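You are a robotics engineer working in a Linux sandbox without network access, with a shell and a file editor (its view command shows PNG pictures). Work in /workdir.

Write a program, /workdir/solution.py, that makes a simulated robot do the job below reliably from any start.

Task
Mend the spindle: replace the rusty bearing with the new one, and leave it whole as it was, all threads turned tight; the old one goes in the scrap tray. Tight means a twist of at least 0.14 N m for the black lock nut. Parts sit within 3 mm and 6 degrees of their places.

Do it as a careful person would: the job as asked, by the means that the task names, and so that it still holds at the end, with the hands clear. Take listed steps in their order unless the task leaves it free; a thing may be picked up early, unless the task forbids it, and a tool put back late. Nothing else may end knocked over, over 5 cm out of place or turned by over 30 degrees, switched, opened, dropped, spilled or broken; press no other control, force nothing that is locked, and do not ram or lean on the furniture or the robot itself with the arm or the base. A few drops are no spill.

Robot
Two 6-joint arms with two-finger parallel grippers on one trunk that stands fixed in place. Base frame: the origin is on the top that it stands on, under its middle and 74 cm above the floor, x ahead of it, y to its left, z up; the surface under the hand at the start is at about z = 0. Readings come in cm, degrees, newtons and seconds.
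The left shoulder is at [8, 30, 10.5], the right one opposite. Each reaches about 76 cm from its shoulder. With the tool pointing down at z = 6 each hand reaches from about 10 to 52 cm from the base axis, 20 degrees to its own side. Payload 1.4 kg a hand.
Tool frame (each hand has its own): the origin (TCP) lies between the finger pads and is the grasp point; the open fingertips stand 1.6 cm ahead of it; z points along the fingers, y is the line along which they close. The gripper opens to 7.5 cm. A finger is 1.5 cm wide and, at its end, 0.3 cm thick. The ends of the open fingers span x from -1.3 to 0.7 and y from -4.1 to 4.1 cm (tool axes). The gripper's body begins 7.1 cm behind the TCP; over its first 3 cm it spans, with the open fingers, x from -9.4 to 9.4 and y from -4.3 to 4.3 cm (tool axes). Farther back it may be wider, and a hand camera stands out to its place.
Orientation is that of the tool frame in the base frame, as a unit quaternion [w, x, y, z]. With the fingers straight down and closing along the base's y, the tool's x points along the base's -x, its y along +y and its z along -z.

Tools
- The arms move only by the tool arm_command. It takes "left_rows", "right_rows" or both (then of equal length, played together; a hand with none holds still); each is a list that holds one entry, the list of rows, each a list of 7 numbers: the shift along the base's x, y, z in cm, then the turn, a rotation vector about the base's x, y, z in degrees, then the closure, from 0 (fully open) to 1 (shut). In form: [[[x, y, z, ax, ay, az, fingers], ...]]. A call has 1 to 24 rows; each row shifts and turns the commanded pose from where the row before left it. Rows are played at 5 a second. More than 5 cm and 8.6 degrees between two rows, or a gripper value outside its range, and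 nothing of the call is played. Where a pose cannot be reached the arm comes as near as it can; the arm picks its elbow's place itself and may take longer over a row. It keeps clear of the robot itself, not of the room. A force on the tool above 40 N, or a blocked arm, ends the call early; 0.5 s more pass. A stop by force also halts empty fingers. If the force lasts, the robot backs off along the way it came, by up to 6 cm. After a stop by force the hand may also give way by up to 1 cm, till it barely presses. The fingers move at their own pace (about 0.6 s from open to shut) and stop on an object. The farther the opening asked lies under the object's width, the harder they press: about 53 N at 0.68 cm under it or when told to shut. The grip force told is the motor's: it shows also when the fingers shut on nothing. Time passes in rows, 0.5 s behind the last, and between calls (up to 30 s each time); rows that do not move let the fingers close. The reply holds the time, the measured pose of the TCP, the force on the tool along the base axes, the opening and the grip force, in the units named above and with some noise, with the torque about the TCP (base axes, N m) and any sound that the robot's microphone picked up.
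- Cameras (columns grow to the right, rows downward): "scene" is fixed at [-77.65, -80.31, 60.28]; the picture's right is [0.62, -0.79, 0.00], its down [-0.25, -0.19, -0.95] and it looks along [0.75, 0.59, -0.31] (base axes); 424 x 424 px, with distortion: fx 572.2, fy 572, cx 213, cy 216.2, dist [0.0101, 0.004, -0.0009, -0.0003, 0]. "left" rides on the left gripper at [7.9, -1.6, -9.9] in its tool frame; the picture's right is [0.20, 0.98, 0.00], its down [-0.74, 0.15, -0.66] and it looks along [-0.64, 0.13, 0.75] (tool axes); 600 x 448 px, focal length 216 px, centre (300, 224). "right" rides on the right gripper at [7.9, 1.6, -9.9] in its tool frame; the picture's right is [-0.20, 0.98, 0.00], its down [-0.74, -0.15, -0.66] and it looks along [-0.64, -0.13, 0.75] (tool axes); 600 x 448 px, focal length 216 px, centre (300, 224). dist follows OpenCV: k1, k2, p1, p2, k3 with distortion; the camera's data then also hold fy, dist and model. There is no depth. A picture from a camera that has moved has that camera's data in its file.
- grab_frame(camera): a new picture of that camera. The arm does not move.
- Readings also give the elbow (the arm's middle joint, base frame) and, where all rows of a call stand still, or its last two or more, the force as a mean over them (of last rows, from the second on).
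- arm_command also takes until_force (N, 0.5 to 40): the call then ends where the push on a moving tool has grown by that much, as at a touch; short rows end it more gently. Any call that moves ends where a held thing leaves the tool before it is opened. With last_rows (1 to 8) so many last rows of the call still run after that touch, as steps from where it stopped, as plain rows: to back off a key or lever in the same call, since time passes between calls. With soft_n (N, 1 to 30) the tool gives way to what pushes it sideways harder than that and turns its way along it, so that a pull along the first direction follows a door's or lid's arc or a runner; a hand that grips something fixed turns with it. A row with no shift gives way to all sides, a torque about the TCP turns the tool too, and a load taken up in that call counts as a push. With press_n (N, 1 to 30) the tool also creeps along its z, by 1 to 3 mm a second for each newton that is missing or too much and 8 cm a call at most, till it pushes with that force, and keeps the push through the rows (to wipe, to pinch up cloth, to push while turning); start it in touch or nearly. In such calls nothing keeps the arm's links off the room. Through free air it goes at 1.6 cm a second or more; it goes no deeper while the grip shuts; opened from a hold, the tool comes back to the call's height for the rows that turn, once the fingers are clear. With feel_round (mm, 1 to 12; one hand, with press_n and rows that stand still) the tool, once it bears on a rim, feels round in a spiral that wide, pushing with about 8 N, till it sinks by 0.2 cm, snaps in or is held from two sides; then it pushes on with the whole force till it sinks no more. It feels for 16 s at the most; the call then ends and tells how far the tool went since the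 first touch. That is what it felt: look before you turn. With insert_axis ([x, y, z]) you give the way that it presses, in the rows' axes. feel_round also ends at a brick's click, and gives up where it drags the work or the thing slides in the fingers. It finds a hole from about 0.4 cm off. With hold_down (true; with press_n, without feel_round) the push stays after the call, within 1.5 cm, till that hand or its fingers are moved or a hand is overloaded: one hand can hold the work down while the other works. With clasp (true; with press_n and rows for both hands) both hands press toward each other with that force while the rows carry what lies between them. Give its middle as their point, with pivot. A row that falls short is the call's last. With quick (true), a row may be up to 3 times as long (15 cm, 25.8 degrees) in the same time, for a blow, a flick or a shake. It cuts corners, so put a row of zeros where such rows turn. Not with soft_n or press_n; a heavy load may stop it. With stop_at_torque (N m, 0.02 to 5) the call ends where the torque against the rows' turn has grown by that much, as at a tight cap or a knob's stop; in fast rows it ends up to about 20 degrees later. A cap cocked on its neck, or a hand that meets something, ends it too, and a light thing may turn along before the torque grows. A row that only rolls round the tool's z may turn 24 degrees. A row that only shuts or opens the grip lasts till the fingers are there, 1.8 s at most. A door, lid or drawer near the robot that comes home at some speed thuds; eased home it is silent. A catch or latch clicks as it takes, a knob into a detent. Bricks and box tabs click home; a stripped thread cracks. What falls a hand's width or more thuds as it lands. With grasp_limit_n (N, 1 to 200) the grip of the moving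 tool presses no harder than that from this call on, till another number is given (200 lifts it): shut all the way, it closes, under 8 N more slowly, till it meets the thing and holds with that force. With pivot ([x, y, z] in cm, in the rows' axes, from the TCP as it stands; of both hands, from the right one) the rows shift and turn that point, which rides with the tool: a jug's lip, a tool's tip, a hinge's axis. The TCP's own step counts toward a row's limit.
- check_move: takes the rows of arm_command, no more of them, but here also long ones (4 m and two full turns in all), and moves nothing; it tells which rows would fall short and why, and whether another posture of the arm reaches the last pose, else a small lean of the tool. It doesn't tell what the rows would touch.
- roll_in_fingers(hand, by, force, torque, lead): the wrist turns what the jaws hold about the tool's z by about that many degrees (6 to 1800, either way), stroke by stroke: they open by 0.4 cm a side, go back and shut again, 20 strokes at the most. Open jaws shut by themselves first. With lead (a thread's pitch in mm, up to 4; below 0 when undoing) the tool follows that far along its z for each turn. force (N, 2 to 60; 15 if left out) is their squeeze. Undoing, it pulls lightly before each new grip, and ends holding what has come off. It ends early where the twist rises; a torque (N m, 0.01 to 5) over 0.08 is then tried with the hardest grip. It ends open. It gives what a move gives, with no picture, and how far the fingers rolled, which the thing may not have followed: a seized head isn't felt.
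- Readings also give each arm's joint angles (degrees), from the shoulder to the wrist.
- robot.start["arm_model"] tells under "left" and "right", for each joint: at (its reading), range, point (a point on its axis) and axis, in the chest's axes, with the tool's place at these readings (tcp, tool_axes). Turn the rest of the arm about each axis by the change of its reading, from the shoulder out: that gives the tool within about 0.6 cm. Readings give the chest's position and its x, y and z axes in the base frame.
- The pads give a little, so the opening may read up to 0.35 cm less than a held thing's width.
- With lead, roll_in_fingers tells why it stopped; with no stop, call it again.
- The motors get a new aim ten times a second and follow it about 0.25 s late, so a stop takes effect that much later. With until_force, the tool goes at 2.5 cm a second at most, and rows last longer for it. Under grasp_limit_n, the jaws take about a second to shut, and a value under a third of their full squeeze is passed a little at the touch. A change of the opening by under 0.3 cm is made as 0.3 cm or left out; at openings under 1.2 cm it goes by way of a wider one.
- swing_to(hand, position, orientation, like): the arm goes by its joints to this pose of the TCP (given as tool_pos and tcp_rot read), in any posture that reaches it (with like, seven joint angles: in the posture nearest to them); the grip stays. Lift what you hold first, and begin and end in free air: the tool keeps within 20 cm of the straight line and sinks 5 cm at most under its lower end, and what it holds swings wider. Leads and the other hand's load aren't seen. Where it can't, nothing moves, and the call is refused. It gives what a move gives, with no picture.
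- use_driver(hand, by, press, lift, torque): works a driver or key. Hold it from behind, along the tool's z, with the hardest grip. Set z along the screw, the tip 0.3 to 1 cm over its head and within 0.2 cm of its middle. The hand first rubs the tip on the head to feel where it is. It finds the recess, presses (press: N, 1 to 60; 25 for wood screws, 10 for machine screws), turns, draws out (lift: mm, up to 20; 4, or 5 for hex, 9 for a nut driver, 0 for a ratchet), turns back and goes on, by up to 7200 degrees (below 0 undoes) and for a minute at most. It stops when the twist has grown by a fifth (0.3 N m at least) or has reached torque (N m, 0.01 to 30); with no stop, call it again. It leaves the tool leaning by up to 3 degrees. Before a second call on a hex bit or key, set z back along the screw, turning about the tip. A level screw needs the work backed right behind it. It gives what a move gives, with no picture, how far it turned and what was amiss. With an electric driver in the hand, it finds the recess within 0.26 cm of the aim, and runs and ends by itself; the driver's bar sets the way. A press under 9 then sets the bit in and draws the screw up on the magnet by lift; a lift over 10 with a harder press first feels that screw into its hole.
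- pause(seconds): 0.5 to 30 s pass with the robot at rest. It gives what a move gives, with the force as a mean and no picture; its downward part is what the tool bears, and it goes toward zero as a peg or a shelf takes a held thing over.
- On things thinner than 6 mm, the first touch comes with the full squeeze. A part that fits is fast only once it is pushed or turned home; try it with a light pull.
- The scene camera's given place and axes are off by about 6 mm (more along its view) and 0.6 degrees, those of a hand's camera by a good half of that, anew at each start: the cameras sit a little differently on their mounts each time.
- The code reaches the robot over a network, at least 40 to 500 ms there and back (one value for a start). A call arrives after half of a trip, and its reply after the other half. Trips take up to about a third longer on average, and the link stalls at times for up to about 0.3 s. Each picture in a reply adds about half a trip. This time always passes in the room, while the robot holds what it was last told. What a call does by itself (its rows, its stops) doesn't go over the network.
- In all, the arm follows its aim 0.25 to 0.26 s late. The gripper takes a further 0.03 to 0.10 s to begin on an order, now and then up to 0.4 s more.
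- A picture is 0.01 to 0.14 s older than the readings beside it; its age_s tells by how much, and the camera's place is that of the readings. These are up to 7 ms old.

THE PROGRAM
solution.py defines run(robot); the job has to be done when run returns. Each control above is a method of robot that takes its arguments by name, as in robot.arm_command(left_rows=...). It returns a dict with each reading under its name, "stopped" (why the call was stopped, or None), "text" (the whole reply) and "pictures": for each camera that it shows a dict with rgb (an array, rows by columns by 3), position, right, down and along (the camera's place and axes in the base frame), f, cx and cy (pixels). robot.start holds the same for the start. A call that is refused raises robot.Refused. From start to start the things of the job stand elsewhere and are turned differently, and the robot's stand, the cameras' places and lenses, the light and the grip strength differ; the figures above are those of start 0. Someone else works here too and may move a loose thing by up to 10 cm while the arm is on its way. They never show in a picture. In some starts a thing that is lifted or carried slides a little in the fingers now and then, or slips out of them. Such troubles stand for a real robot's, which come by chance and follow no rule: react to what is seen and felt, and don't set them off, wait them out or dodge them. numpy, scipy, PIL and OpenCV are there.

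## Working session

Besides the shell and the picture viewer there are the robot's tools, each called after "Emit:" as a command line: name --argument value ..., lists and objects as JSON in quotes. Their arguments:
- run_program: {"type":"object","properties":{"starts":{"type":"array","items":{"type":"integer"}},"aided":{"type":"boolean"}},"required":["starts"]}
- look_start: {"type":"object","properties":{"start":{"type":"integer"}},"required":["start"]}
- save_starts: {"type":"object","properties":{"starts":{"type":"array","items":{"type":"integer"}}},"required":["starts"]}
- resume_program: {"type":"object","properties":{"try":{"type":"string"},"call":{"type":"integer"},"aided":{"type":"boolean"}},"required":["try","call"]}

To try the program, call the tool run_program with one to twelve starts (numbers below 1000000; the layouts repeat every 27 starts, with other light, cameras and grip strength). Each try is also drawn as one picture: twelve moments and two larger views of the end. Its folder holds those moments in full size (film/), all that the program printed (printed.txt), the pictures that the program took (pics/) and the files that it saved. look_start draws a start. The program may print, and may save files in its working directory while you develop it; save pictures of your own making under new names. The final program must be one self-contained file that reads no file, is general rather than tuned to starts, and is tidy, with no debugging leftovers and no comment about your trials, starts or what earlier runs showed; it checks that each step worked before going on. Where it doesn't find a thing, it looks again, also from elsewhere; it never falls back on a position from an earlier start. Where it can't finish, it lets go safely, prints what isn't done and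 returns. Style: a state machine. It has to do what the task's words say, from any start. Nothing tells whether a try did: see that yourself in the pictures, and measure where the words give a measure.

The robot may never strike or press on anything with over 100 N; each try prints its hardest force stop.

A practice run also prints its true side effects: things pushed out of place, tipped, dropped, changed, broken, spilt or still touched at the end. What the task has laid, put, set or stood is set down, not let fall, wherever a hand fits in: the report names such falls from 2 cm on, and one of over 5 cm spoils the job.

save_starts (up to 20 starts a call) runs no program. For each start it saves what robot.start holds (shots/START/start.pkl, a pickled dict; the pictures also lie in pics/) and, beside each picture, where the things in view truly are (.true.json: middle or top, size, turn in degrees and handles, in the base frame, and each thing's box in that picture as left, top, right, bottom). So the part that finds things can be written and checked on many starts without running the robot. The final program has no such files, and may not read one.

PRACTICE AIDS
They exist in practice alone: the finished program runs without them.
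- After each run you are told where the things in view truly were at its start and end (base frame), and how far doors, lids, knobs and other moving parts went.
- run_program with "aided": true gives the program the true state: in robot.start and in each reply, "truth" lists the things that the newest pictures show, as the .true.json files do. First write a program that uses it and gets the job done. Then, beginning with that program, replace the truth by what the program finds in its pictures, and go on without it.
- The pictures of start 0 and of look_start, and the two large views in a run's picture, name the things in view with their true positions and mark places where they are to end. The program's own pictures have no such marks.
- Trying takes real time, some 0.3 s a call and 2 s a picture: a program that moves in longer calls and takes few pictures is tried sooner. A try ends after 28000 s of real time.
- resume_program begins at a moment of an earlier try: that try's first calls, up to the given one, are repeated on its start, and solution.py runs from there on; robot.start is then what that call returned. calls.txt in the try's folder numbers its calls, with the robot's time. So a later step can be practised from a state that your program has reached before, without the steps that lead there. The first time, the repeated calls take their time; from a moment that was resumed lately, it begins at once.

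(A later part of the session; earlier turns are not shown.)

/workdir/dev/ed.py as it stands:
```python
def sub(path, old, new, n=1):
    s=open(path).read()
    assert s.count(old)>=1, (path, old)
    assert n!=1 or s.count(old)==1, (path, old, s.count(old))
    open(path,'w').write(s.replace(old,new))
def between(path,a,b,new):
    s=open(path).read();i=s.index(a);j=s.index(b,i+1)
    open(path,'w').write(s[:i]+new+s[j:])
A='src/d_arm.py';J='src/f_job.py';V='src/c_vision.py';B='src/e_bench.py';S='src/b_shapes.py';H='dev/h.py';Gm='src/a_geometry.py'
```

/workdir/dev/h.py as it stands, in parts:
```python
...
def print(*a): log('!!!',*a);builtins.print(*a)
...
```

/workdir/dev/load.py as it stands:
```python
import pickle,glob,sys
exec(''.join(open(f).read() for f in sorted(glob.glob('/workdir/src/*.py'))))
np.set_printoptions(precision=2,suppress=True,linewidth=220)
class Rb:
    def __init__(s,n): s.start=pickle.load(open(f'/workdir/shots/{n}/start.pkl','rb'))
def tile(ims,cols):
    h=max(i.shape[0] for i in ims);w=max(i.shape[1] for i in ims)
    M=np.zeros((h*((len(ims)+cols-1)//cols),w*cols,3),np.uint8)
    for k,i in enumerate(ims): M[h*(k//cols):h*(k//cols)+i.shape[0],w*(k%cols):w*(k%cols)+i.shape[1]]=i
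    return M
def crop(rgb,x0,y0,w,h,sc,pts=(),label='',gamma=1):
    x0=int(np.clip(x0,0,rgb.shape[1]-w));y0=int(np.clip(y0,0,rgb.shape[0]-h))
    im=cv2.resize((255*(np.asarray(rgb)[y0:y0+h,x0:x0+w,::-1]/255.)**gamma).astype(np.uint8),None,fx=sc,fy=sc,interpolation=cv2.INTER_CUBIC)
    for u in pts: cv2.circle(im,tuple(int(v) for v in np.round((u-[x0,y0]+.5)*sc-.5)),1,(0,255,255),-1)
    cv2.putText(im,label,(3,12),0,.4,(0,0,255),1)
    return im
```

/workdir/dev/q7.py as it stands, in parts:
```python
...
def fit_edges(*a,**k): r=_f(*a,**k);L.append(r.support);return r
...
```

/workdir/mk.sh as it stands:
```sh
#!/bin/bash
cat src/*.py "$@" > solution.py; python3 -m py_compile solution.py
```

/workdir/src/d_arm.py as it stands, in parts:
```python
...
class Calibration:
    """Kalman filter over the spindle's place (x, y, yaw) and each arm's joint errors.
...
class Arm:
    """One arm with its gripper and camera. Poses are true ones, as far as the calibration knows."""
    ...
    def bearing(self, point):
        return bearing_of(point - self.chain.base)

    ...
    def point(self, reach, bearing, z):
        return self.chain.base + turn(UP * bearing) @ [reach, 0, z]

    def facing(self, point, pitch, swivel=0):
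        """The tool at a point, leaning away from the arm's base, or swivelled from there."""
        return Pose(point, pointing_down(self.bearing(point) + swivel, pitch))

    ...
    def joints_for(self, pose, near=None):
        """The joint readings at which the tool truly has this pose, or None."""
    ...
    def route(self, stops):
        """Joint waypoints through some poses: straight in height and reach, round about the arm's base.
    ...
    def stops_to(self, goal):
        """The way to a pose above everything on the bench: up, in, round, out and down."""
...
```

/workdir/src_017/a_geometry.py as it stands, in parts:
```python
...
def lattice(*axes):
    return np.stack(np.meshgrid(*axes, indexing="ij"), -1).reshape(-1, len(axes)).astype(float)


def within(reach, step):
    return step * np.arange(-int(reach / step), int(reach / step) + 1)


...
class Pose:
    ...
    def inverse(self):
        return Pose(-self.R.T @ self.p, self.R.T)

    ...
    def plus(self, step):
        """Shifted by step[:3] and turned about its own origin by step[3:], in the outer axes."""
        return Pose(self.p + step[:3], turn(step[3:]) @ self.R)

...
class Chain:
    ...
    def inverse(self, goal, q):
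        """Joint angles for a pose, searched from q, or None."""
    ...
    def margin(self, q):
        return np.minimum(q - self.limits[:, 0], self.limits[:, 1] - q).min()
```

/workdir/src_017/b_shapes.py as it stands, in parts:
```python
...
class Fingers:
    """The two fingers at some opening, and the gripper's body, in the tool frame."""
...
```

```bash
cd /workdir && export OMP_NUM_THREADS=1 OPENBLAS_NUM_THREADS=1 && python3 - <<'E'
exec(open('dev/ed.py').read())
between(A,'''        fits = [fit_edges(picture, Fingers(self.width)''','''    def locate_spindle''','''        for begin in sorted(lattice(*[within(1.7, .4)] * 3, [0], [0], [0]), key=np.linalg.norm):
            fit = fit_edges(picture, Fingers(self.width), lambda x: self.mount.plus(x).inverse(), np.zeros(6),
                            np.eye(6) * .35 ** 2, edges=(6, 4, 3, 2, 1.5, 1, 1), begin=begin)
            if fit.support > .8:
                self.mount, self.mount_known = self.mount.plus(fit.x), True
                return

''')
E
grep -n -B3 -A3 "out of the left" runs/017_start3/log.txt | cut -c1-200 | head -60
cat > dev/q9.py <<'E'
exec(open('/workdir/dev/load.py').read())
rb=Rb(3)
def poses(arm):
    bearings = sorted(arm.side * np.arange(-90, 91, 45), key=lambda b: abs(b - arm.bearing(arm.pose.p)))
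    yield [arm.facing(arm.point(17, b, 16), 4) for b in bearings]
    yield [arm.facing(arm.point(20, arm.side * b, 15), 0, arm.side * swivel)
           for b, swivel in ((-10, -100), (-40, -100), (-50, 100), (0, 100))]
    yield [arm.facing(arm.point(21, b, 27), 35) for b in bearings]
for h in('left','right'):
    arm=Arm(rb,h,Calibration());print(arm.chain.limits.T)
    arm.q=arm.joints_for(arm.facing(arm.point(17,0,21),18))
    for st in range(3):
        for pose in list(poses(arm))[st]:
            try:
                w=np.array(arm.route(arm.stops_to(pose)));arm.q=w[-1]
                print(h,st,pose.p,arm.q,'margin %.1f'%min(arm.chain.margin(q) for q in w))
            except Trouble as t: print(h,st,pose.p,t)
E
python3 dev/q9.py
```

```text
218-== find_part call 229 t 465.8 left [] rise 0.00 load None cpu 15
219-   spindle 232 True sup 0.72/528 [-0.02  0.03 -0.    0.15 -0.03 -0.35] S [14.54  5.21 -0.52]
220-   shaft 232 rusty bearing None rate 0.17 true [51.  49.4  0. ] tilt 0
221:!!! find_part: a pose is out of the left arm's reach
222-== recover call 259 t 533.6 left [] rise 0.00 load None cpu 24
223-   slide 261 True 25 miss [ 0.    0.01 -0.01] tcp [21.28 17.24 14.91] lag [ 0.01 -0.17 -0.01] F [ 1.1 -2.3  1.9] w 7.50/0
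224-== find_part call 261 t 537.4 left [] rise 0.00 load None cpu 24
225-   spindle 264 True sup 0.70/519 [ 0.01  0.04 -0.03  0.18 -0.02 -0.24] S [14.54  5.21 -0.52]
226-   shaft 264 rusty bearing None rate 0.11 true [51.  49.4  0. ] tilt 0
227:!!! find_part: a pose is out of the left arm's reach
228-== recover call 291 t 606.5 left [] rise 0.00 load None cpu 32
229-   slide 293 True 25 miss [ 0.   -0.   -0.01] tcp [21.3  17.21 14.86] lag [-0.01 -0.14  0.04] F [ 0.6 -2.   1.7] w 7.50/0
230-== find_part call 293 t 610.2 left [] rise 0.00 load None cpu 32
231-   spindle 296 True sup 0.69/522 [ 0.    0.03 -0.02  0.18 -0.01 -0.16] S [14.54  5.21 -0.52]
232-   shaft 296 rusty bearing None rate 0.21 true [51.  49.4  0. ] tilt 0
233:!!! find_part: a pose is out of the left arm's reach
234-== recover call 323 t 678.9 left [] rise 0.00 load None cpu 40
235-   slide 325 True 25 miss [ 0.    0.01 -0.01] tcp [21.29 17.25 14.81] lag [ 0.02 -0.16  0.08] F [ 0.6 -2.   2.4] w 7.50/0
236-== find_part call 325 t 682.5 left [] rise 0.00 load None cpu 40
237-   spindle 328 True sup 0.70/522 [ 0.01  0.05 -0.01  0.18  0.02 -0.2 ] S [14.54  5.21 -0.52]
238-   shaft 328 rusty bearing None rate 0.19 true [51.  49.4  0. ] tilt 0
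239:!!! find_part: a pose is out of the left arm's reach
240-== recover call 355 t 752.0 left [] rise 0.00 load None cpu 48
241-   slide 357 True 25 miss [ 0.    0.01 -0.  ] tcp [21.31 17.24 14.95] lag [ 0.   -0.15 -0.05] F [ 0.5 -2.1  1.2] w 7.50/0
242-== find_part call 357 t 755.8 left [] rise 0.00 load None cpu 48
243-   spindle 360 True sup 0.73/523 [-0.01  0.03 -0.01  0.16  0.01 -0.2 ] S [14.54  5.21 -0.52]
244-   shaft 360 rusty bearing None rate 0.10 true [51.  49.4  0. ] tilt 0
245:!!! find_part: a pose is out of the left arm's reach
246-== give_up call 387 t 825.1 left [] rise 0.00 load None cpu 56
247-!!! Not done: the rusty bearing is not in the scrap tray; the new bearing is not on the spindle; the spacer sleeve is not on the spindle; the red bearing is not on the spindle; the flinger ring is
248-END call 388 t 831.5 pics 129 cpu 56
[[-148.  -88.    2.  -88.    2. -118.]
 [ 173.  118.  175.   88.  178.  118.]]
left 0 [23. 30. 16.] [ -0.01 -15.67 109.45  82.21  89.99  -0.01] margin 4.7
left 0 [18.02 17.98 16.  ] [ 44.99 -15.67 109.45  82.21  89.99  -0.01] margin 0.1
left 0 [18.02 42.02 16.  ] [-45.01 -15.67 109.45  82.21  89.99  -0.01] margin 0.1
left 0 [ 6. 13. 16.] [ 89.99 -15.67 109.45  82.21  89.99  -0.01] margin 0.1
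left 0 [ 6. 47. 16.] [-90.01 -15.67 109.45  82.21  89.99  -0.01] margin 0.1
left 1 [25.7  26.53 15.  ] [ 22.71 -16.06 112.6   83.46  90.   -87.28] margin 0.1
left 1 [21.32 17.14 15.  ] [ 52.71 -16.06 112.6   83.46  90.   -87.28] margin 0.1
left 1 [18.86 14.68 15.  ] a pose is out of the left arm's reach
left 1 [26. 30. 15.] a pose is out of the left arm's reach
left 2 [20.85 15.15 27.  ] [ 44.98 -25.81  93.21  77.59  89.98  -0.01] margin 4.5
left 2 [27. 30. 27.] [ -0.02 -25.81  93.21  77.59  89.99  -0.01] margin 10.4
left 2 [ 6.  9. 27.] [ 89.98 -25.81  93.21  77.59  89.99  -0.01] margin 10.4
left 2 [20.85 44.85 27.  ] [-45.02 -25.81  93.21  77.59  89.99  -0.01] margin 10.4
left 2 [ 6. 51. 27.] [-90.02 -25.81  93.21  77.59  89.99  -0.01] margin 10.4
[[-148.  -88.    2.  -88.    2. -118.]
 [ 173.  118.  175.   88.  178.  118.]]
right 0 [ 23. -30.  16.] [ -0.   -15.66 109.45  82.21  89.99   0.  ] margin 4.7
right 0 [ 18.02 -17.98  16.  ] [ 45.   -15.66 109.45  82.21  89.99   0.  ] margin 0.1
right 0 [ 18.02 -42.02  16.  ] [-45.   -15.66 109.45  82.21  89.99   0.  ] margin 0.1
right 0 [  6. -13.  16.] [ 90.   -15.66 109.45  82.21  89.99   0.  ] margin 0.1
right 0 [  6. -47.  16.] [-90.   -15.66 109.45  82.21  89.99   0.  ] margin 0.1
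right 1 [ 25.7  -26.53  15.  ] [ 22.71 -16.06 112.6   83.45  90.   -87.28] margin 0.1
right 1 [ 21.32 -17.14  15.  ] [ 52.71 -16.06 112.6   83.45  90.   -87.28] margin 0.1
right 1 [ 18.86 -14.68  15.  ] a pose is out of the right arm's reach
right 1 [ 26. -30.  15.] a pose is out of the right arm's reach
right 2 [ 20.85 -15.15  27.  ] [ 44.99 -25.81  93.22  77.58  89.99  -0.  ] margin 4.5
right 2 [ 27. -30.  27.] [ -0.   -25.8   93.22  77.58  89.99   0.  ] margin 10.4
right 2 [ 6. -9. 27.] [ 90.   -25.8   93.22  77.58  89.99   0.  ] margin 10.4
right 2 [ 20.85 -44.85  27.  ] [-45.   -25.8   93.22  77.58  89.99   0.  ] margin 10.4
right 2 [  6. -51.  27.] [-90.   -25.8   93.22  77.58  89.99   0.  ] margin 10.4
```

```bash
cd /workdir && export OMP_NUM_THREADS=1 OPENBLAS_NUM_THREADS=1 && python3 - <<'E'
exec(open('dev/ed.py').read())
sub(J,"for b, swivel in ((-10, -100), (-40, -100), (-50, 100), (0, 100))]","for b, swivel in ((-10, -100), (-40, -100), (-25, 0), (-50, 100), (0, 100))]")
sub('dev/q9.py',"((-10, -100), (-40, -100), (-50, 100), (0, 100))","((-10, -100), (-40, -100), (-25, 0), (-50, 100), (0, 100))")
E
python3 dev/q9.py | grep -E " 1 |reach"; ./mk.sh dev/h.py
```

```text
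left 1 [25.7  26.53 15.  ] [ 22.71 -16.06 112.6   83.46  90.   -87.28] margin 0.1
left 1 [21.32 17.14 15.  ] [ 52.71 -16.06 112.6   83.46  90.   -87.28] margin 0.1
left 1 [24.13 21.55 15.  ] [ 24.99  -5.91 104.48  81.43  90.    -0.01] margin 0.1
left 1 [18.86 14.68 15.  ] [ 37.29 -16.09 112.61  83.47  89.99  87.29] margin 0.1
left 1 [26. 30. 15.] [-12.71 -16.09 112.61  83.47  89.99  87.29] margin 0.1
right 1 [ 25.7  -26.53  15.  ] [ 22.71 -16.06 112.6   83.45  90.   -87.28] margin 0.1
right 1 [ 21.32 -17.14  15.  ] [ 52.71 -16.06 112.6   83.45  90.   -87.28] margin 0.1
right 1 [ 24.13 -21.55  15.  ] [ 25.    -5.91 104.49  81.42  89.99   0.  ] margin 0.1
right 1 [ 18.86 -14.68  15.  ] [ 37.31 -16.08 112.62  83.46  90.    87.31] margin 0.1
right 1 [ 26. -30.  15.] [-12.69 -16.08 112.62  83.46  90.    87.31] margin 0.1
```

Emit:
run_program --starts '[1004,1019,30,32,33,35,37,39,41,42,43,45]' --aided false

```text
start 1004: the program ran to its end; ended at 877 s after 482 calls; force stops 0; side effects: none; picture: runs/020_start1004/film.png
truly, at the start (base frame, cm): new bearing middle [17.4, 18.2, 0.7], turned 57.0 degrees; steel spacer sleeve middle [14.0, 5.0, 9.3], turned -90.0 degrees; red bearing middle [14.0, 5.0, 10.6], turned -90.0 degrees; black flinger ring middle [14.0, 5.0, 11.7], turned -90.0 degrees; toothed pulley middle [14.0, 5.0, 12.9], turned -90.0 degrees; brass thrust collar middle [14.0, 5.0, 14.1], turned -90.0 degrees; black lock nut middle [14.0, 5.0, 15.2], turned -90.0 degrees; rusty bearing middle [14.0, 5.0, 7.9], turned -90.0 degrees; yellow-marked valve body middle [34.5, -43.0, 2.5], turned -90.0 degrees; oil can middle [47.0, 50.0, 9.3], turned -90.0 degrees; scrap tray middle [21.0, -25.0, 1.5], turned -90.0 degrees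; leaflet middle [45.5, 0.4, 13.3], turned -92.0 degrees
truly, at the end (base frame, cm): new bearing middle [14.0, 5.0, 7.9], turned -4.0 degrees; steel spacer sleeve middle [14.0, 5.0, 9.3], turned -89.0 degrees; red bearing middle [14.0, 5.0, 10.6], turned -89.0 degrees; black flinger ring middle [14.0, 5.0, 11.7], turned -88.0 degrees; toothed pulley middle [14.0, 5.0, 12.9], turned -89.0 degrees; brass thrust collar middle [14.0, 5.0, 14.1], turned -88.0 degrees; black lock nut middle [14.0, 5.0, 15.2], turned 168.0 degrees; rusty bearing middle [20.8, -25.0, 1.1], turned 175.0 degrees; scrap top [21.0, -25.0, 0.4], turned -90.0 degrees; scrap tray middle [21.0, -25.0, 1.5], turned -90.0 degrees; yellow-marked valve body middle [34.5, -43.0, 2.5], turned -90.0 degrees; oil can middle [47.0, 50.0, 9.3], turned -90.0 degrees; leaflet middle [45.5, 0.4, 13.3], turned -92.0 degrees
The spindle is mended and the rusty bearing is in the scrap tray.

start 1019: the program ran to its end; ended at 382 s after 185 calls; force stops 0; side effects: none; picture: runs/020_start1019/film.png
truly, at the start (base frame, cm): new bearing middle [16.6, 23.5, 0.7], turned 79.0 degrees; steel spacer sleeve middle [14.0, 5.0, 9.3], turned -90.0 degrees; red bearing middle [14.0, 5.0, 10.6], turned -90.0 degrees; black flinger ring middle [14.0, 5.0, 11.7], turned -90.0 degrees; toothed pulley middle [14.0, 5.0, 12.9], turned -90.0 degrees; brass thrust collar middle [14.0, 5.0, 14.1], turned -90.0 degrees; black lock nut middle [14.0, 5.0, 15.2], turned -90.0 degrees; rusty bearing middle [14.0, 5.0, 7.9], turned -90.0 degrees; scrap top [21.0, -25.0, 0.4], turned -90.0 degrees; scrap tray middle [21.0, -25.0, 1.5], turned -90.0 degrees; yellow-marked valve body middle [34.5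, -43.0, 2.5], turned -90.0 degrees; oil can middle [47.0, 50.0, 9.3], turned -90.0 degrees; leaflet middle [44.7, -6.6, 13.3], turned -78.0 degrees
truly, at the end (base frame, cm): new bearing middle [16.6, 23.5, 0.7], turned 79.0 degrees; steel spacer sleeve middle [14.0, 5.0, 9.3], turned -90.0 degrees; red bearing middle [14.0, 5.0, 10.6], turned -90.0 degrees; black flinger ring middle [14.0, 5.0, 11.7], turned -90.0 degrees; toothed pulley middle [14.0, 5.0, 12.9], turned -90.0 degrees; brass thrust collar middle [14.0, 5.0, 14.1], turned -90.0 degrees; black lock nut middle [14.0, 5.0, 15.2], turned -90.0 degrees; rusty bearing middle [14.0, 5.0, 7.9], turned -90.0 degrees; scrap top [21.0, -25.0, 0.4], turned -90.0 degrees; scrap tray middle [21.0, -25.0, 1.5], turned -90.0 degrees; yellow-marked valve body middle [34.5, -43.0, 2.5], turned -90.0 degrees; oil can middle [47.0, 50.0, 9.3], turned -90.0 degrees; leaflet middle [44.7, -6.6, 13.3], turned -78.0 degrees
calibrate: the left arm could not be calibrated
calibrate: the left arm could not be calibrated
calibrate: the left arm could not be calibrated
calibrate: the left arm could not be calibrated
calibrate: the left arm could not be calibrated
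calibrate: the left arm could not be calibrated
Not done: the rusty bearing is not in the scrap tray; the new bearing is not on the spindle; the lock nut has not been tightened.

start 30: the program ran to its end; ended at 890 s after 505 calls; force stops 0; side effects: none; picture: runs/020_start30/film.png
truly, at the start (base frame, cm): new bearing middle [4.9, 14.9, 0.7], turned -21.0 degrees; steel spacer sleeve middle [14.0, 5.0, 9.3], turned -90.0 degrees; red bearing middle [14.0, 5.0, 10.6], turned -90.0 degrees; black flinger ring middle [14.0, 5.0, 11.7], turned -90.0 degrees; toothed pulley middle [14.0, 5.0, 12.9], turned -90.0 degrees; brass thrust collar middle [14.0, 5.0, 14.1], turned -90.0 degrees; black lock nut middle [14.0, 5.0, 15.2], turned -90.0 degrees; rusty bearing middle [14.0, 5.0, 7.9], turned -90.0 degrees; scrap top [21.0, -25.0, 0.4], turned -90.0 degrees; scrap tray middle [21.0, -25.0, 1.5], turned -90.0 degrees; yellow-marked valve body middle [34.5, -43.0, 2.5], turned -90.0 degrees; oil can middle [47.0, 50.0, 9.3], turned -90.0 degrees; leaflet middle [40.8, -3.0, 13.3], turned -82.0 degrees
truly, at the end (base frame, cm): new bearing middle [14.0, 5.0, 7.9], turned -26.0 degrees; steel spacer sleeve middle [14.0, 5.0, 9.3], turned -87.0 degrees; red bearing middle [14.0, 5.0, 10.6], turned -89.0 degrees; black flinger ring middle [14.0, 5.0, 11.7], turned -88.0 degrees; toothed pulley middle [14.0, 5.0, 12.9], turned -86.0 degrees; brass thrust collar middle [14.0, 5.0, 14.1], turned -88.0 degrees; black lock nut middle [14.0, 5.0, 15.2], turned 159.0 degrees; rusty bearing middle [20.8, -25.3, 1.1], turned 177.0 degrees; scrap top [21.0, -25.0, 0.4], turned -90.0 degrees; scrap tray middle [21.0, -25.0, 1.5], turned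 -90.0 degrees; yellow-marked valve body middle [34.5, -43.0, 2.5], turned -90.0 degrees; oil can middle [47.0, 50.0, 9.3], turned -90.0 degrees; leaflet middle [40.8, -3.0, 13.3], turned -82.0 degrees
park: the left arm was stopped on its way
The spindle is mended and the rusty bearing is in the scrap tray.

start 32: the program ran to its end; ended at 941 s after 495 calls; force stops 0; side effects: none; picture: runs/020_start32/film.png
truly, at the start (base frame, cm): new bearing middle [17.4, 18.2, 0.7], turned 57.0 degrees; steel spacer sleeve middle [14.0, 5.0, 9.3], turned -90.0 degrees; red bearing middle [14.0, 5.0, 10.6], turned -90.0 degrees; black flinger ring middle [14.0, 5.0, 11.7], turned -90.0 degrees; toothed pulley middle [14.0, 5.0, 12.9], turned -90.0 degrees; brass thrust collar middle [14.0, 5.0, 14.1], turned -90.0 degrees; black lock nut middle [14.0, 5.0, 15.2], turned -90.0 degrees; rusty bearing middle [14.0, 5.0, 7.9], turned -90.0 degrees; scrap top [21.0, -25.0, 0.4], turned -90.0 degrees; yellow-marked valve body middle [34.5, -43.0, 2.5], turned -90.0 degrees; oil can middle [47.0, 50.0, 9.3], turned -90.0 degrees; scrap tray middle [21.0, -25.0, 1.5], turned -90.0 degrees; leaflet middle [45.5, 0.4, 13.3], turned -92.0 degrees
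truly, at the end (base frame, cm): new bearing middle [14.0, 5.0, 7.9], turned 10.0 degrees; steel spacer sleeve middle [14.0, 5.0, 9.3], turned -87.0 degrees; red bearing middle [14.0, 5.0, 10.6], turned -87.0 degrees; black flinger ring middle [14.0, 5.0, 11.7], turned -84.0 degrees; toothed pulley middle [14.0, 5.0, 12.9], turned -85.0 degrees; brass thrust collar middle [14.0, 5.0, 14.1], turned -85.0 degrees; black lock nut middle [14.0, 5.0, 15.2], turned -177.0 degrees; rusty bearing middle [20.9, -25.2, 1.1], turned -168.0 degrees; scrap top [21.0, -25.0, 0.4], turned -90.0 degrees; scrap tray middle [21.0, -25.0, 1.5], turned -90.0 degrees; yellow-marked valve body middle [34.5, -43.0, 2.5], turned -90.0 degrees; oil can middle [47.0, 50.0, 9.3], turned -90.0 degrees; leaflet middle [45.5, 0.4, 13.3], turned -92.0 degrees
put_on: the left arm was stopped on its way
pick: the lock nut is not where it was
The spindle is mended and the rusty bearing is in the scrap tray.

start 33: the program ran to its end; ended at 923 s after 554 calls; force stops 0; side effects: none; picture: runs/020_start33/film.png
truly, at the start (base frame, cm): steel spacer sleeve middle [14.0, -5.0, 9.3], turned -90.0 degrees; red bearing middle [14.0, -5.0, 10.6], turned -90.0 degrees; black flinger ring middle [14.0, -5.0, 11.7], turned -90.0 degrees; toothed pulley middle [14.0, -5.0, 12.9], turned -90.0 degrees; brass thrust collar middle [14.0, -5.0, 14.1], turned -90.0 degrees; black lock nut middle [14.0, -5.0, 15.2], turned -90.0 degrees; rusty bearing middle [14.0, -5.0, 7.9], turned -90.0 degrees; scrap top [21.0, -35.0, 0.4], turned -90.0 degrees; oil can middle [47.0, 40.0, 9.3], turned -90.0 degrees; scrap tray middle [21.0, -35.0, 1.5], turned -90.0 degrees; yellow-marked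 valve body middle [34.5, -53.0, 2.5], turned -90.0 degrees; leaflet middle [45.5, -4.2, 13.3], turned -82.0 degrees
truly, at the end (base frame, cm): new bearing middle [14.0, -5.0, 7.9], turned 98.0 degrees; steel spacer sleeve middle [14.0, -5.0, 9.3], turned -91.0 degrees; red bearing middle [14.0, -5.0, 10.6], turned -91.0 degrees; black flinger ring middle [14.0, -5.0, 11.7], turned -91.0 degrees; toothed pulley middle [14.0, -5.0, 12.9], turned -91.0 degrees; brass thrust collar middle [14.0, -5.0, 14.1], turned -92.0 degrees; black lock nut middle [14.0, -5.0, 15.2], turned -58.0 degrees; rusty bearing middle [20.5, -35.0, 1.1], turned 153.0 degrees; scrap top [21.0, -35.0, 0.4], turned -90.0 degrees; scrap tray middle [21.0, -35.0, 1.5], turned -90.0 degrees; oil can middle [47.0, 40.0, 9.3], turned -90.0 degrees; yellow-marked valve body middle [34.5, -53.0, 2.5], turned -90.0 degrees; leaflet middle [45.5, -4.2, 13.3], turned -82.0 degrees
pick: the new bearing is not where it was
The spindle is mended and the rusty bearing is in the scrap tray.

start 35: the program ran to its end; ended at 1106 s after 512 calls; force stops 0; side effects: none; picture: runs/020_start35/film.png
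truly, at the start (base frame, cm): new bearing middle [22.5, 5.6, 0.7], turned -17.0 degrees; steel spacer sleeve middle [14.0, -5.0, 9.3], turned -90.0 degrees; red bearing middle [14.0, -5.0, 10.6], turned -90.0 degrees; black flinger ring middle [14.0, -5.0, 11.7], turned -90.0 degrees; toothed pulley middle [14.0, -5.0, 12.9], turned -90.0 degrees; brass thrust collar middle [14.0, -5.0, 14.1], turned -90.0 degrees; black lock nut middle [14.0, -5.0, 15.2], turned -90.0 degrees; rusty bearing middle [14.0, -5.0, 7.9], turned -90.0 degrees; oil can middle [47.0, 40.0, 9.3], turned -90.0 degrees; scrap tray middle [21.0, -35.0, 1.5], turned -90.0 degrees; yellow-marked valve body middle [34.5, -53.0, 2.5], turned -90.0 degrees; leaflet middle [46.6, -3.9, 13.3], turned -79.0 degrees
truly, at the end (base frame, cm): new bearing middle [14.0, -5.0, 7.9], turned -34.0 degrees; steel spacer sleeve middle [14.0, -5.0, 9.3], turned -116.0 degrees; red bearing middle [14.0, -5.0, 10.6], turned 179.0 degrees; black flinger ring middle [14.0, -5.0, 11.7], turned 151.0 degrees; toothed pulley middle [14.0, -5.0, 12.9], turned 134.0 degrees; brass thrust collar middle [14.0, -5.0, 14.1], turned 135.0 degrees; black lock nut middle [14.0, -5.0, 15.2], turned 165.0 degrees; rusty bearing middle [20.6, -35.0, 1.1], turned 153.0 degrees; scrap top [21.0, -35.0, 0.4], turned -90.0 degrees; scrap tray middle [21.0, -35.0, 1.5], turned -90.0 degrees; oil can middle [47.0, 40.0, 9.3], turned -90.0 degrees; yellow-marked valve body middle [34.5, -53.0, 2.5], turned -90.0 degrees; leaflet middle [46.6, -3.9, 13.3], turned -79.0 degrees
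pick: the new bearing is not where it was
The spindle is mended and the rusty bearing is in the scrap tray.

start 37: the program ran to its end; ended at 853 s after 515 calls; force stops 0; side effects: none; picture: runs/020_start37/film.png
truly, at the start (base frame, cm): new bearing middle [27.1, 1.3, 0.7], turned -159.0 degrees; steel spacer sleeve middle [14.0, -5.0, 9.3], turned -90.0 degrees; red bearing middle [14.0, -5.0, 10.6], turned -90.0 degrees; black flinger ring middle [14.0, -5.0, 11.7], turned -90.0 degrees; toothed pulley middle [14.0, -5.0, 12.9], turned -90.0 degrees; brass thrust collar middle [14.0, -5.0, 14.1], turned -90.0 degrees; black lock nut middle [14.0, -5.0, 15.2], turned -90.0 degrees; rusty bearing middle [14.0, -5.0, 7.9], turned -90.0 degrees; scrap top [21.0, -35.0, 0.4], turned -90.0 degrees; oil can middle [47.0, 40.0, 9.3], turned -90.0 degrees; scrap tray middle [21.0, -35.0, 1.5], turned -90.0 degrees; yellow-marked valve body middle [34.5, -53.0, 2.5], turned -90.0 degrees; leaflet middle [45.3, -4.5, 13.3], turned -83.0 degrees
truly, at the end (base frame, cm): new bearing middle [14.0, -5.0, 7.9], turned 177.0 degrees; steel spacer sleeve middle [14.0, -5.0, 9.3], turned -119.0 degrees; red bearing middle [14.0, -5.0, 10.6], turned -119.0 degrees; black flinger ring middle [14.0, -5.0, 11.7], turned -119.0 degrees; toothed pulley middle [14.0, -5.0, 12.9], turned -123.0 degrees; brass thrust collar middle [14.0, -5.0, 14.1], turned -123.0 degrees; black lock nut middle [14.0, -5.0, 15.2], turned 163.0 degrees; rusty bearing middle [20.7, -35.0, 1.1], turned 155.0 degrees; scrap top [21.0, -35.0, 0.4], turned -90.0 degrees; scrap tray middle [21.0, -35.0, 1.5], turned -90.0 degrees; oil can middle [47.0, 40.0, 9.3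], turned -90.0 degrees; yellow-marked valve body middle [34.5, -53.0, 2.5], turned -90.0 degrees; leaflet middle [45.3, -4.5, 13.3], turned -83.0 degrees
The spindle is mended and the rusty bearing is in the scrap tray.

start 39: the program ran to its end; ended at 1048 s after 543 calls; force stops 0; side effects: none; picture: runs/020_start39/film.png
truly, at the start (base frame, cm): new bearing middle [13.7, 23.9, 0.7], turned -85.0 degrees; steel spacer sleeve middle [14.0, 5.0, 9.3], turned -90.0 degrees; red bearing middle [14.0, 5.0, 10.6], turned -90.0 degrees; black flinger ring middle [14.0, 5.0, 11.7], turned -90.0 degrees; toothed pulley middle [14.0, 5.0, 12.9], turned -90.0 degrees; brass thrust collar middle [14.0, 5.0, 14.1], turned -90.0 degrees; black lock nut middle [14.0, 5.0, 15.2], turned -90.0 degrees; rusty bearing middle [14.0, 5.0, 7.9], turned -90.0 degrees; scrap top [21.0, -25.0, 0.4], turned -90.0 degrees; yellow-marked valve body middle [34.5, -43.0, 2.5], turned -90.0 degrees; leaflet middle [44.9, 17.0, 13.3], turned -92.0 degrees; scrap tray middle [21.0, -25.0, 1.5], turned -90.0 degrees; oil can middle [47.0, 50.0, 9.3], turned -90.0 degrees
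truly, at the end (base frame, cm): new bearing middle [14.0, 5.0, 7.9], turned -151.0 degrees; steel spacer sleeve middle [14.0, 5.0, 9.3], turned -83.0 degrees; red bearing middle [14.0, 5.0, 10.6], turned -83.0 degrees; black flinger ring middle [14.0, 5.0, 11.7], turned -85.0 degrees; toothed pulley middle [14.0, 5.0, 12.9], turned -86.0 degrees; brass thrust collar middle [14.0, 5.0, 14.1], turned -86.0 degrees; black lock nut middle [14.0, 5.0, 15.2], turned 158.0 degrees; rusty bearing middle [20.8, -25.2, 1.1], turned -165.0 degrees; scrap top [21.0, -25.0, 0.4], turned -90.0 degrees; scrap tray middle [21.0, -25.0, 1.5], turned -90.0 degrees; yellow-marked valve body middle [34.5, -43.0, 2.5], turned -90.0 degrees; leaflet middle [47.1, 17.0, 13.3], turned -95.0 degrees; oil can middle [47.0, 50.0, 9.3], turned -90.0 degrees
The spindle is mended and the rusty bearing is in the scrap tray.

start 41: the program ran to its end; ended at 900 s after 542 calls; force stops 0; side effects: none; picture: runs/020_start41/film.png
truly, at the start (base frame, cm): new bearing middle [9.6, 12.6, 0.7], turned 36.0 degrees; steel spacer sleeve middle [14.0, -5.0, 9.3], turned -90.0 degrees; red bearing middle [14.0, -5.0, 10.6], turned -90.0 degrees; black flinger ring middle [14.0, -5.0, 11.7], turned -90.0 degrees; toothed pulley middle [14.0, -5.0, 12.9], turned -90.0 degrees; brass thrust collar middle [14.0, -5.0, 14.1], turned -90.0 degrees; black lock nut middle [14.0, -5.0, 15.2], turned -90.0 degrees; rusty bearing middle [14.0, -5.0, 7.9], turned -90.0 degrees; scrap top [21.0, -35.0, 0.4], turned -90.0 degrees; oil can middle [47.0, 40.0, 9.3], turned -90.0 degrees; scrap tray middle [21.0, -35.0, 1.5], turned -90.0 degrees; yellow-marked valve body middle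 [34.5, -53.0, 2.5], turned -90.0 degrees; leaflet middle [45.0, -3.7, 13.3], turned -89.0 degrees
truly, at the end (base frame, cm): new bearing middle [14.0, -5.0, 7.9], turned 15.0 degrees; steel spacer sleeve middle [14.0, -5.0, 9.3], turned -58.0 degrees; red bearing middle [14.0, -5.0, 10.6], turned -99.0 degrees; black flinger ring middle [14.0, -5.0, 11.7], turned -99.0 degrees; toothed pulley middle [14.0, -5.0, 12.9], turned -100.0 degrees; brass thrust collar middle [14.0, -5.0, 14.1], turned -100.0 degrees; black lock nut middle [14.0, -5.0, 15.2], turned 158.0 degrees; rusty bearing middle [20.6, -35.2, 1.1], turned 158.0 degrees; scrap top [21.0, -35.0, 0.4], turned -90.0 degrees; scrap tray middle [21.0, -35.0, 1.5], turned -90.0 degrees; oil can middle [47.0, 40.0, 9.3], turned -90.0 degrees; yellow-marked valve body middle [34.5, -53.0, 2.5], turned -90.0 degrees; leaflet middle [45.0, -3.7, 13.3], turned -89.0 degrees
take_off: the fingers missed the toothed pulley
pick: the spacer sleeve is not where it was
The spindle is mended and the rusty bearing is in the scrap tray.

start 42: the program ran to its end; ended at 841 s after 469 calls; force stops 0; side effects: none; picture: runs/020_start42/film.png
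truly, at the start (base frame, cm): new bearing middle [16.0, 13.8, 0.7], turned -159.0 degrees; steel spacer sleeve middle [14.0, -5.0, 9.3], turned -90.0 degrees; red bearing middle [14.0, -5.0, 10.6], turned -90.0 degrees; black flinger ring middle [14.0, -5.0, 11.7], turned -90.0 degrees; toothed pulley middle [14.0, -5.0, 12.9], turned -90.0 degrees; brass thrust collar middle [14.0, -5.0, 14.1], turned -90.0 degrees; black lock nut middle [14.0, -5.0, 15.2], turned -90.0 degrees; rusty bearing middle [14.0, -5.0, 7.9], turned -90.0 degrees; scrap top [21.0, -35.0, 0.4], turned -90.0 degrees; oil can middle [47.0, 40.0, 9.3], turned -90.0 degrees; scrap tray middle [21.0, -35.0, 1.5], turned -90.0 degrees; yellow-marked valve body middle [34.5, -53.0, 2.5], turned -90.0 degrees; leaflet middle [44.7, 0.4, 13.3], turned -90.0 degrees
truly, at the end (base frame, cm): new bearing middle [14.0, -5.0, 7.9], turned 163.0 degrees; steel spacer sleeve middle [14.0, -5.0, 9.3], turned -91.0 degrees; red bearing middle [14.0, -5.0, 10.6], turned -91.0 degrees; black flinger ring middle [14.0, -5.0, 11.7], turned -93.0 degrees; toothed pulley middle [14.0, -5.0, 12.9], turned -91.0 degrees; brass thrust collar middle [14.0, -5.0, 14.1], turned -94.0 degrees; black lock nut middle [14.0, -5.0, 15.2], turned -58.0 degrees; rusty bearing middle [20.6, -35.0, 1.1], turned 142.0 degrees; scrap top [21.0, -35.0, 0.4], turned -90.0 degrees; scrap tray middle [21.0, -35.0, 1.5], turned -90.0 degrees; oil can middle [47.0, 40.0, 9.3], turned -90.0 degrees; yellow-marked valve body middle [34.5, -53.0, 2.5], turned -90.0 degrees; leaflet middle [44.7, 0.4, 13.3], turned -90.0 degrees
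The spindle is mended and the rusty bearing is in the scrap tray.

start 43: the program ran to its end; ended at 819 s after 497 calls; force stops 0; side effects: none; picture: runs/020_start43/film.png
truly, at the start (base frame, cm): new bearing middle [20.6, 15.5, 0.7], turned -5.0 degrees; steel spacer sleeve middle [14.0, 5.0, 9.3], turned -90.0 degrees; red bearing middle [14.0, 5.0, 10.6], turned -90.0 degrees; black flinger ring middle [14.0, 5.0, 11.7], turned -90.0 degrees; toothed pulley middle [14.0, 5.0, 12.9], turned -90.0 degrees; brass thrust collar middle [14.0, 5.0, 14.1], turned -90.0 degrees; black lock nut middle [14.0, 5.0, 15.2], turned -90.0 degrees; rusty bearing middle [14.0, 5.0, 7.9], turned -90.0 degrees; yellow-marked valve body middle [34.5, -43.0, 2.5], turned -90.0 degrees; oil can middle [47.0, 50.0, 9.3], turned -90.0 degrees; scrap tray middle [21.0, -25.0, 1.5], turned -90.0 degrees; leaflet middle [47.4, -0.3, 13.3], turned -92.0 degrees
truly, at the end (base frame, cm): new bearing middle [14.0, 5.0, 7.9], turned -1.0 degrees; steel spacer sleeve middle [14.0, 5.0, 9.3], turned -88.0 degrees; red bearing middle [14.0, 5.0, 10.6], turned -88.0 degrees; black flinger ring middle [14.0, 5.0, 11.7], turned -88.0 degrees; toothed pulley middle [14.0, 5.0, 12.9], turned -89.0 degrees; brass thrust collar middle [14.0, 5.0, 14.1], turned -85.0 degrees; black lock nut middle [14.0, 5.0, 15.2], turned 170.0 degrees; rusty bearing middle [20.9, -25.1, 1.1], turned 176.0 degrees; scrap top [21.0, -25.0, 0.4], turned -90.0 degrees; scrap tray middle [21.0, -25.0, 1.5], turned -90.0 degrees; yellow-marked valve body middle [34.5, -43.0, 2.5], turned -90.0 degrees; oil can middle [47.0, 50.0, 9.3], turned -90.0 degrees; leaflet middle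 [47.4, -0.3, 13.3], turned -92.0 degrees
pick: the fingers did not get round the new bearing
The spindle is mended and the rusty bearing is in the scrap tray.

start 45: the program ran to its end; ended at 958 s after 487 calls; force stops 0; side effects: none; picture: runs/020_start45/film.png
truly, at the start (base frame, cm): new bearing middle [16.1, 15.1, 0.7], turned -17.0 degrees; steel spacer sleeve middle [14.0, -5.0, 9.3], turned -90.0 degrees; red bearing middle [14.0, -5.0, 10.6], turned -90.0 degrees; black flinger ring middle [14.0, -5.0, 11.7], turned -90.0 degrees; toothed pulley middle [14.0, -5.0, 12.9], turned -90.0 degrees; brass thrust collar middle [14.0, -5.0, 14.1], turned -90.0 degrees; black lock nut middle [14.0, -5.0, 15.2], turned -90.0 degrees; rusty bearing middle [14.0, -5.0, 7.9], turned -90.0 degrees; scrap top [21.0, -35.0, 0.4], turned -90.0 degrees; oil can middle [47.0, 40.0, 9.3], turned -90.0 degrees; scrap tray middle [21.0, -35.0, 1.5], turned -90.0 degrees; leaflet middle [46.2, -9.5, 13.3], turned -82.0 degrees; yellow-marked valve body middle [34.5, -53.0, 2.5], turned -90.0 degrees
truly, at the end (base frame, cm): new bearing middle [14.0, -5.0, 7.9], turned -60.0 degrees; steel spacer sleeve middle [14.0, -5.0, 9.3], turned -92.0 degrees; red bearing middle [14.0, -5.0, 10.6], turned -92.0 degrees; black flinger ring middle [14.0, -5.0, 11.7], turned -92.0 degrees; toothed pulley middle [14.0, -5.0, 12.9], turned -90.0 degrees; brass thrust collar middle [14.0, -5.0, 14.1], turned -91.0 degrees; black lock nut middle [14.0, -5.0, 15.2], turned 154.0 degrees; rusty bearing middle [20.4, -34.9, 1.1], turned 143.0 degrees; scrap top [21.0, -35.0, 0.4], turned -90.0 degrees; scrap tray middle [21.0, -35.0, 1.5], turned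 -90.0 degrees; oil can middle [47.0, 40.0, 9.3], turned -90.0 degrees; yellow-marked valve body middle [34.5, -53.0, 2.5], turned -90.0 degrees; leaflet middle [46.2, -9.5, 13.3], turned -82.0 degrees
The spindle is mended and the rusty bearing is in the scrap tray.
```

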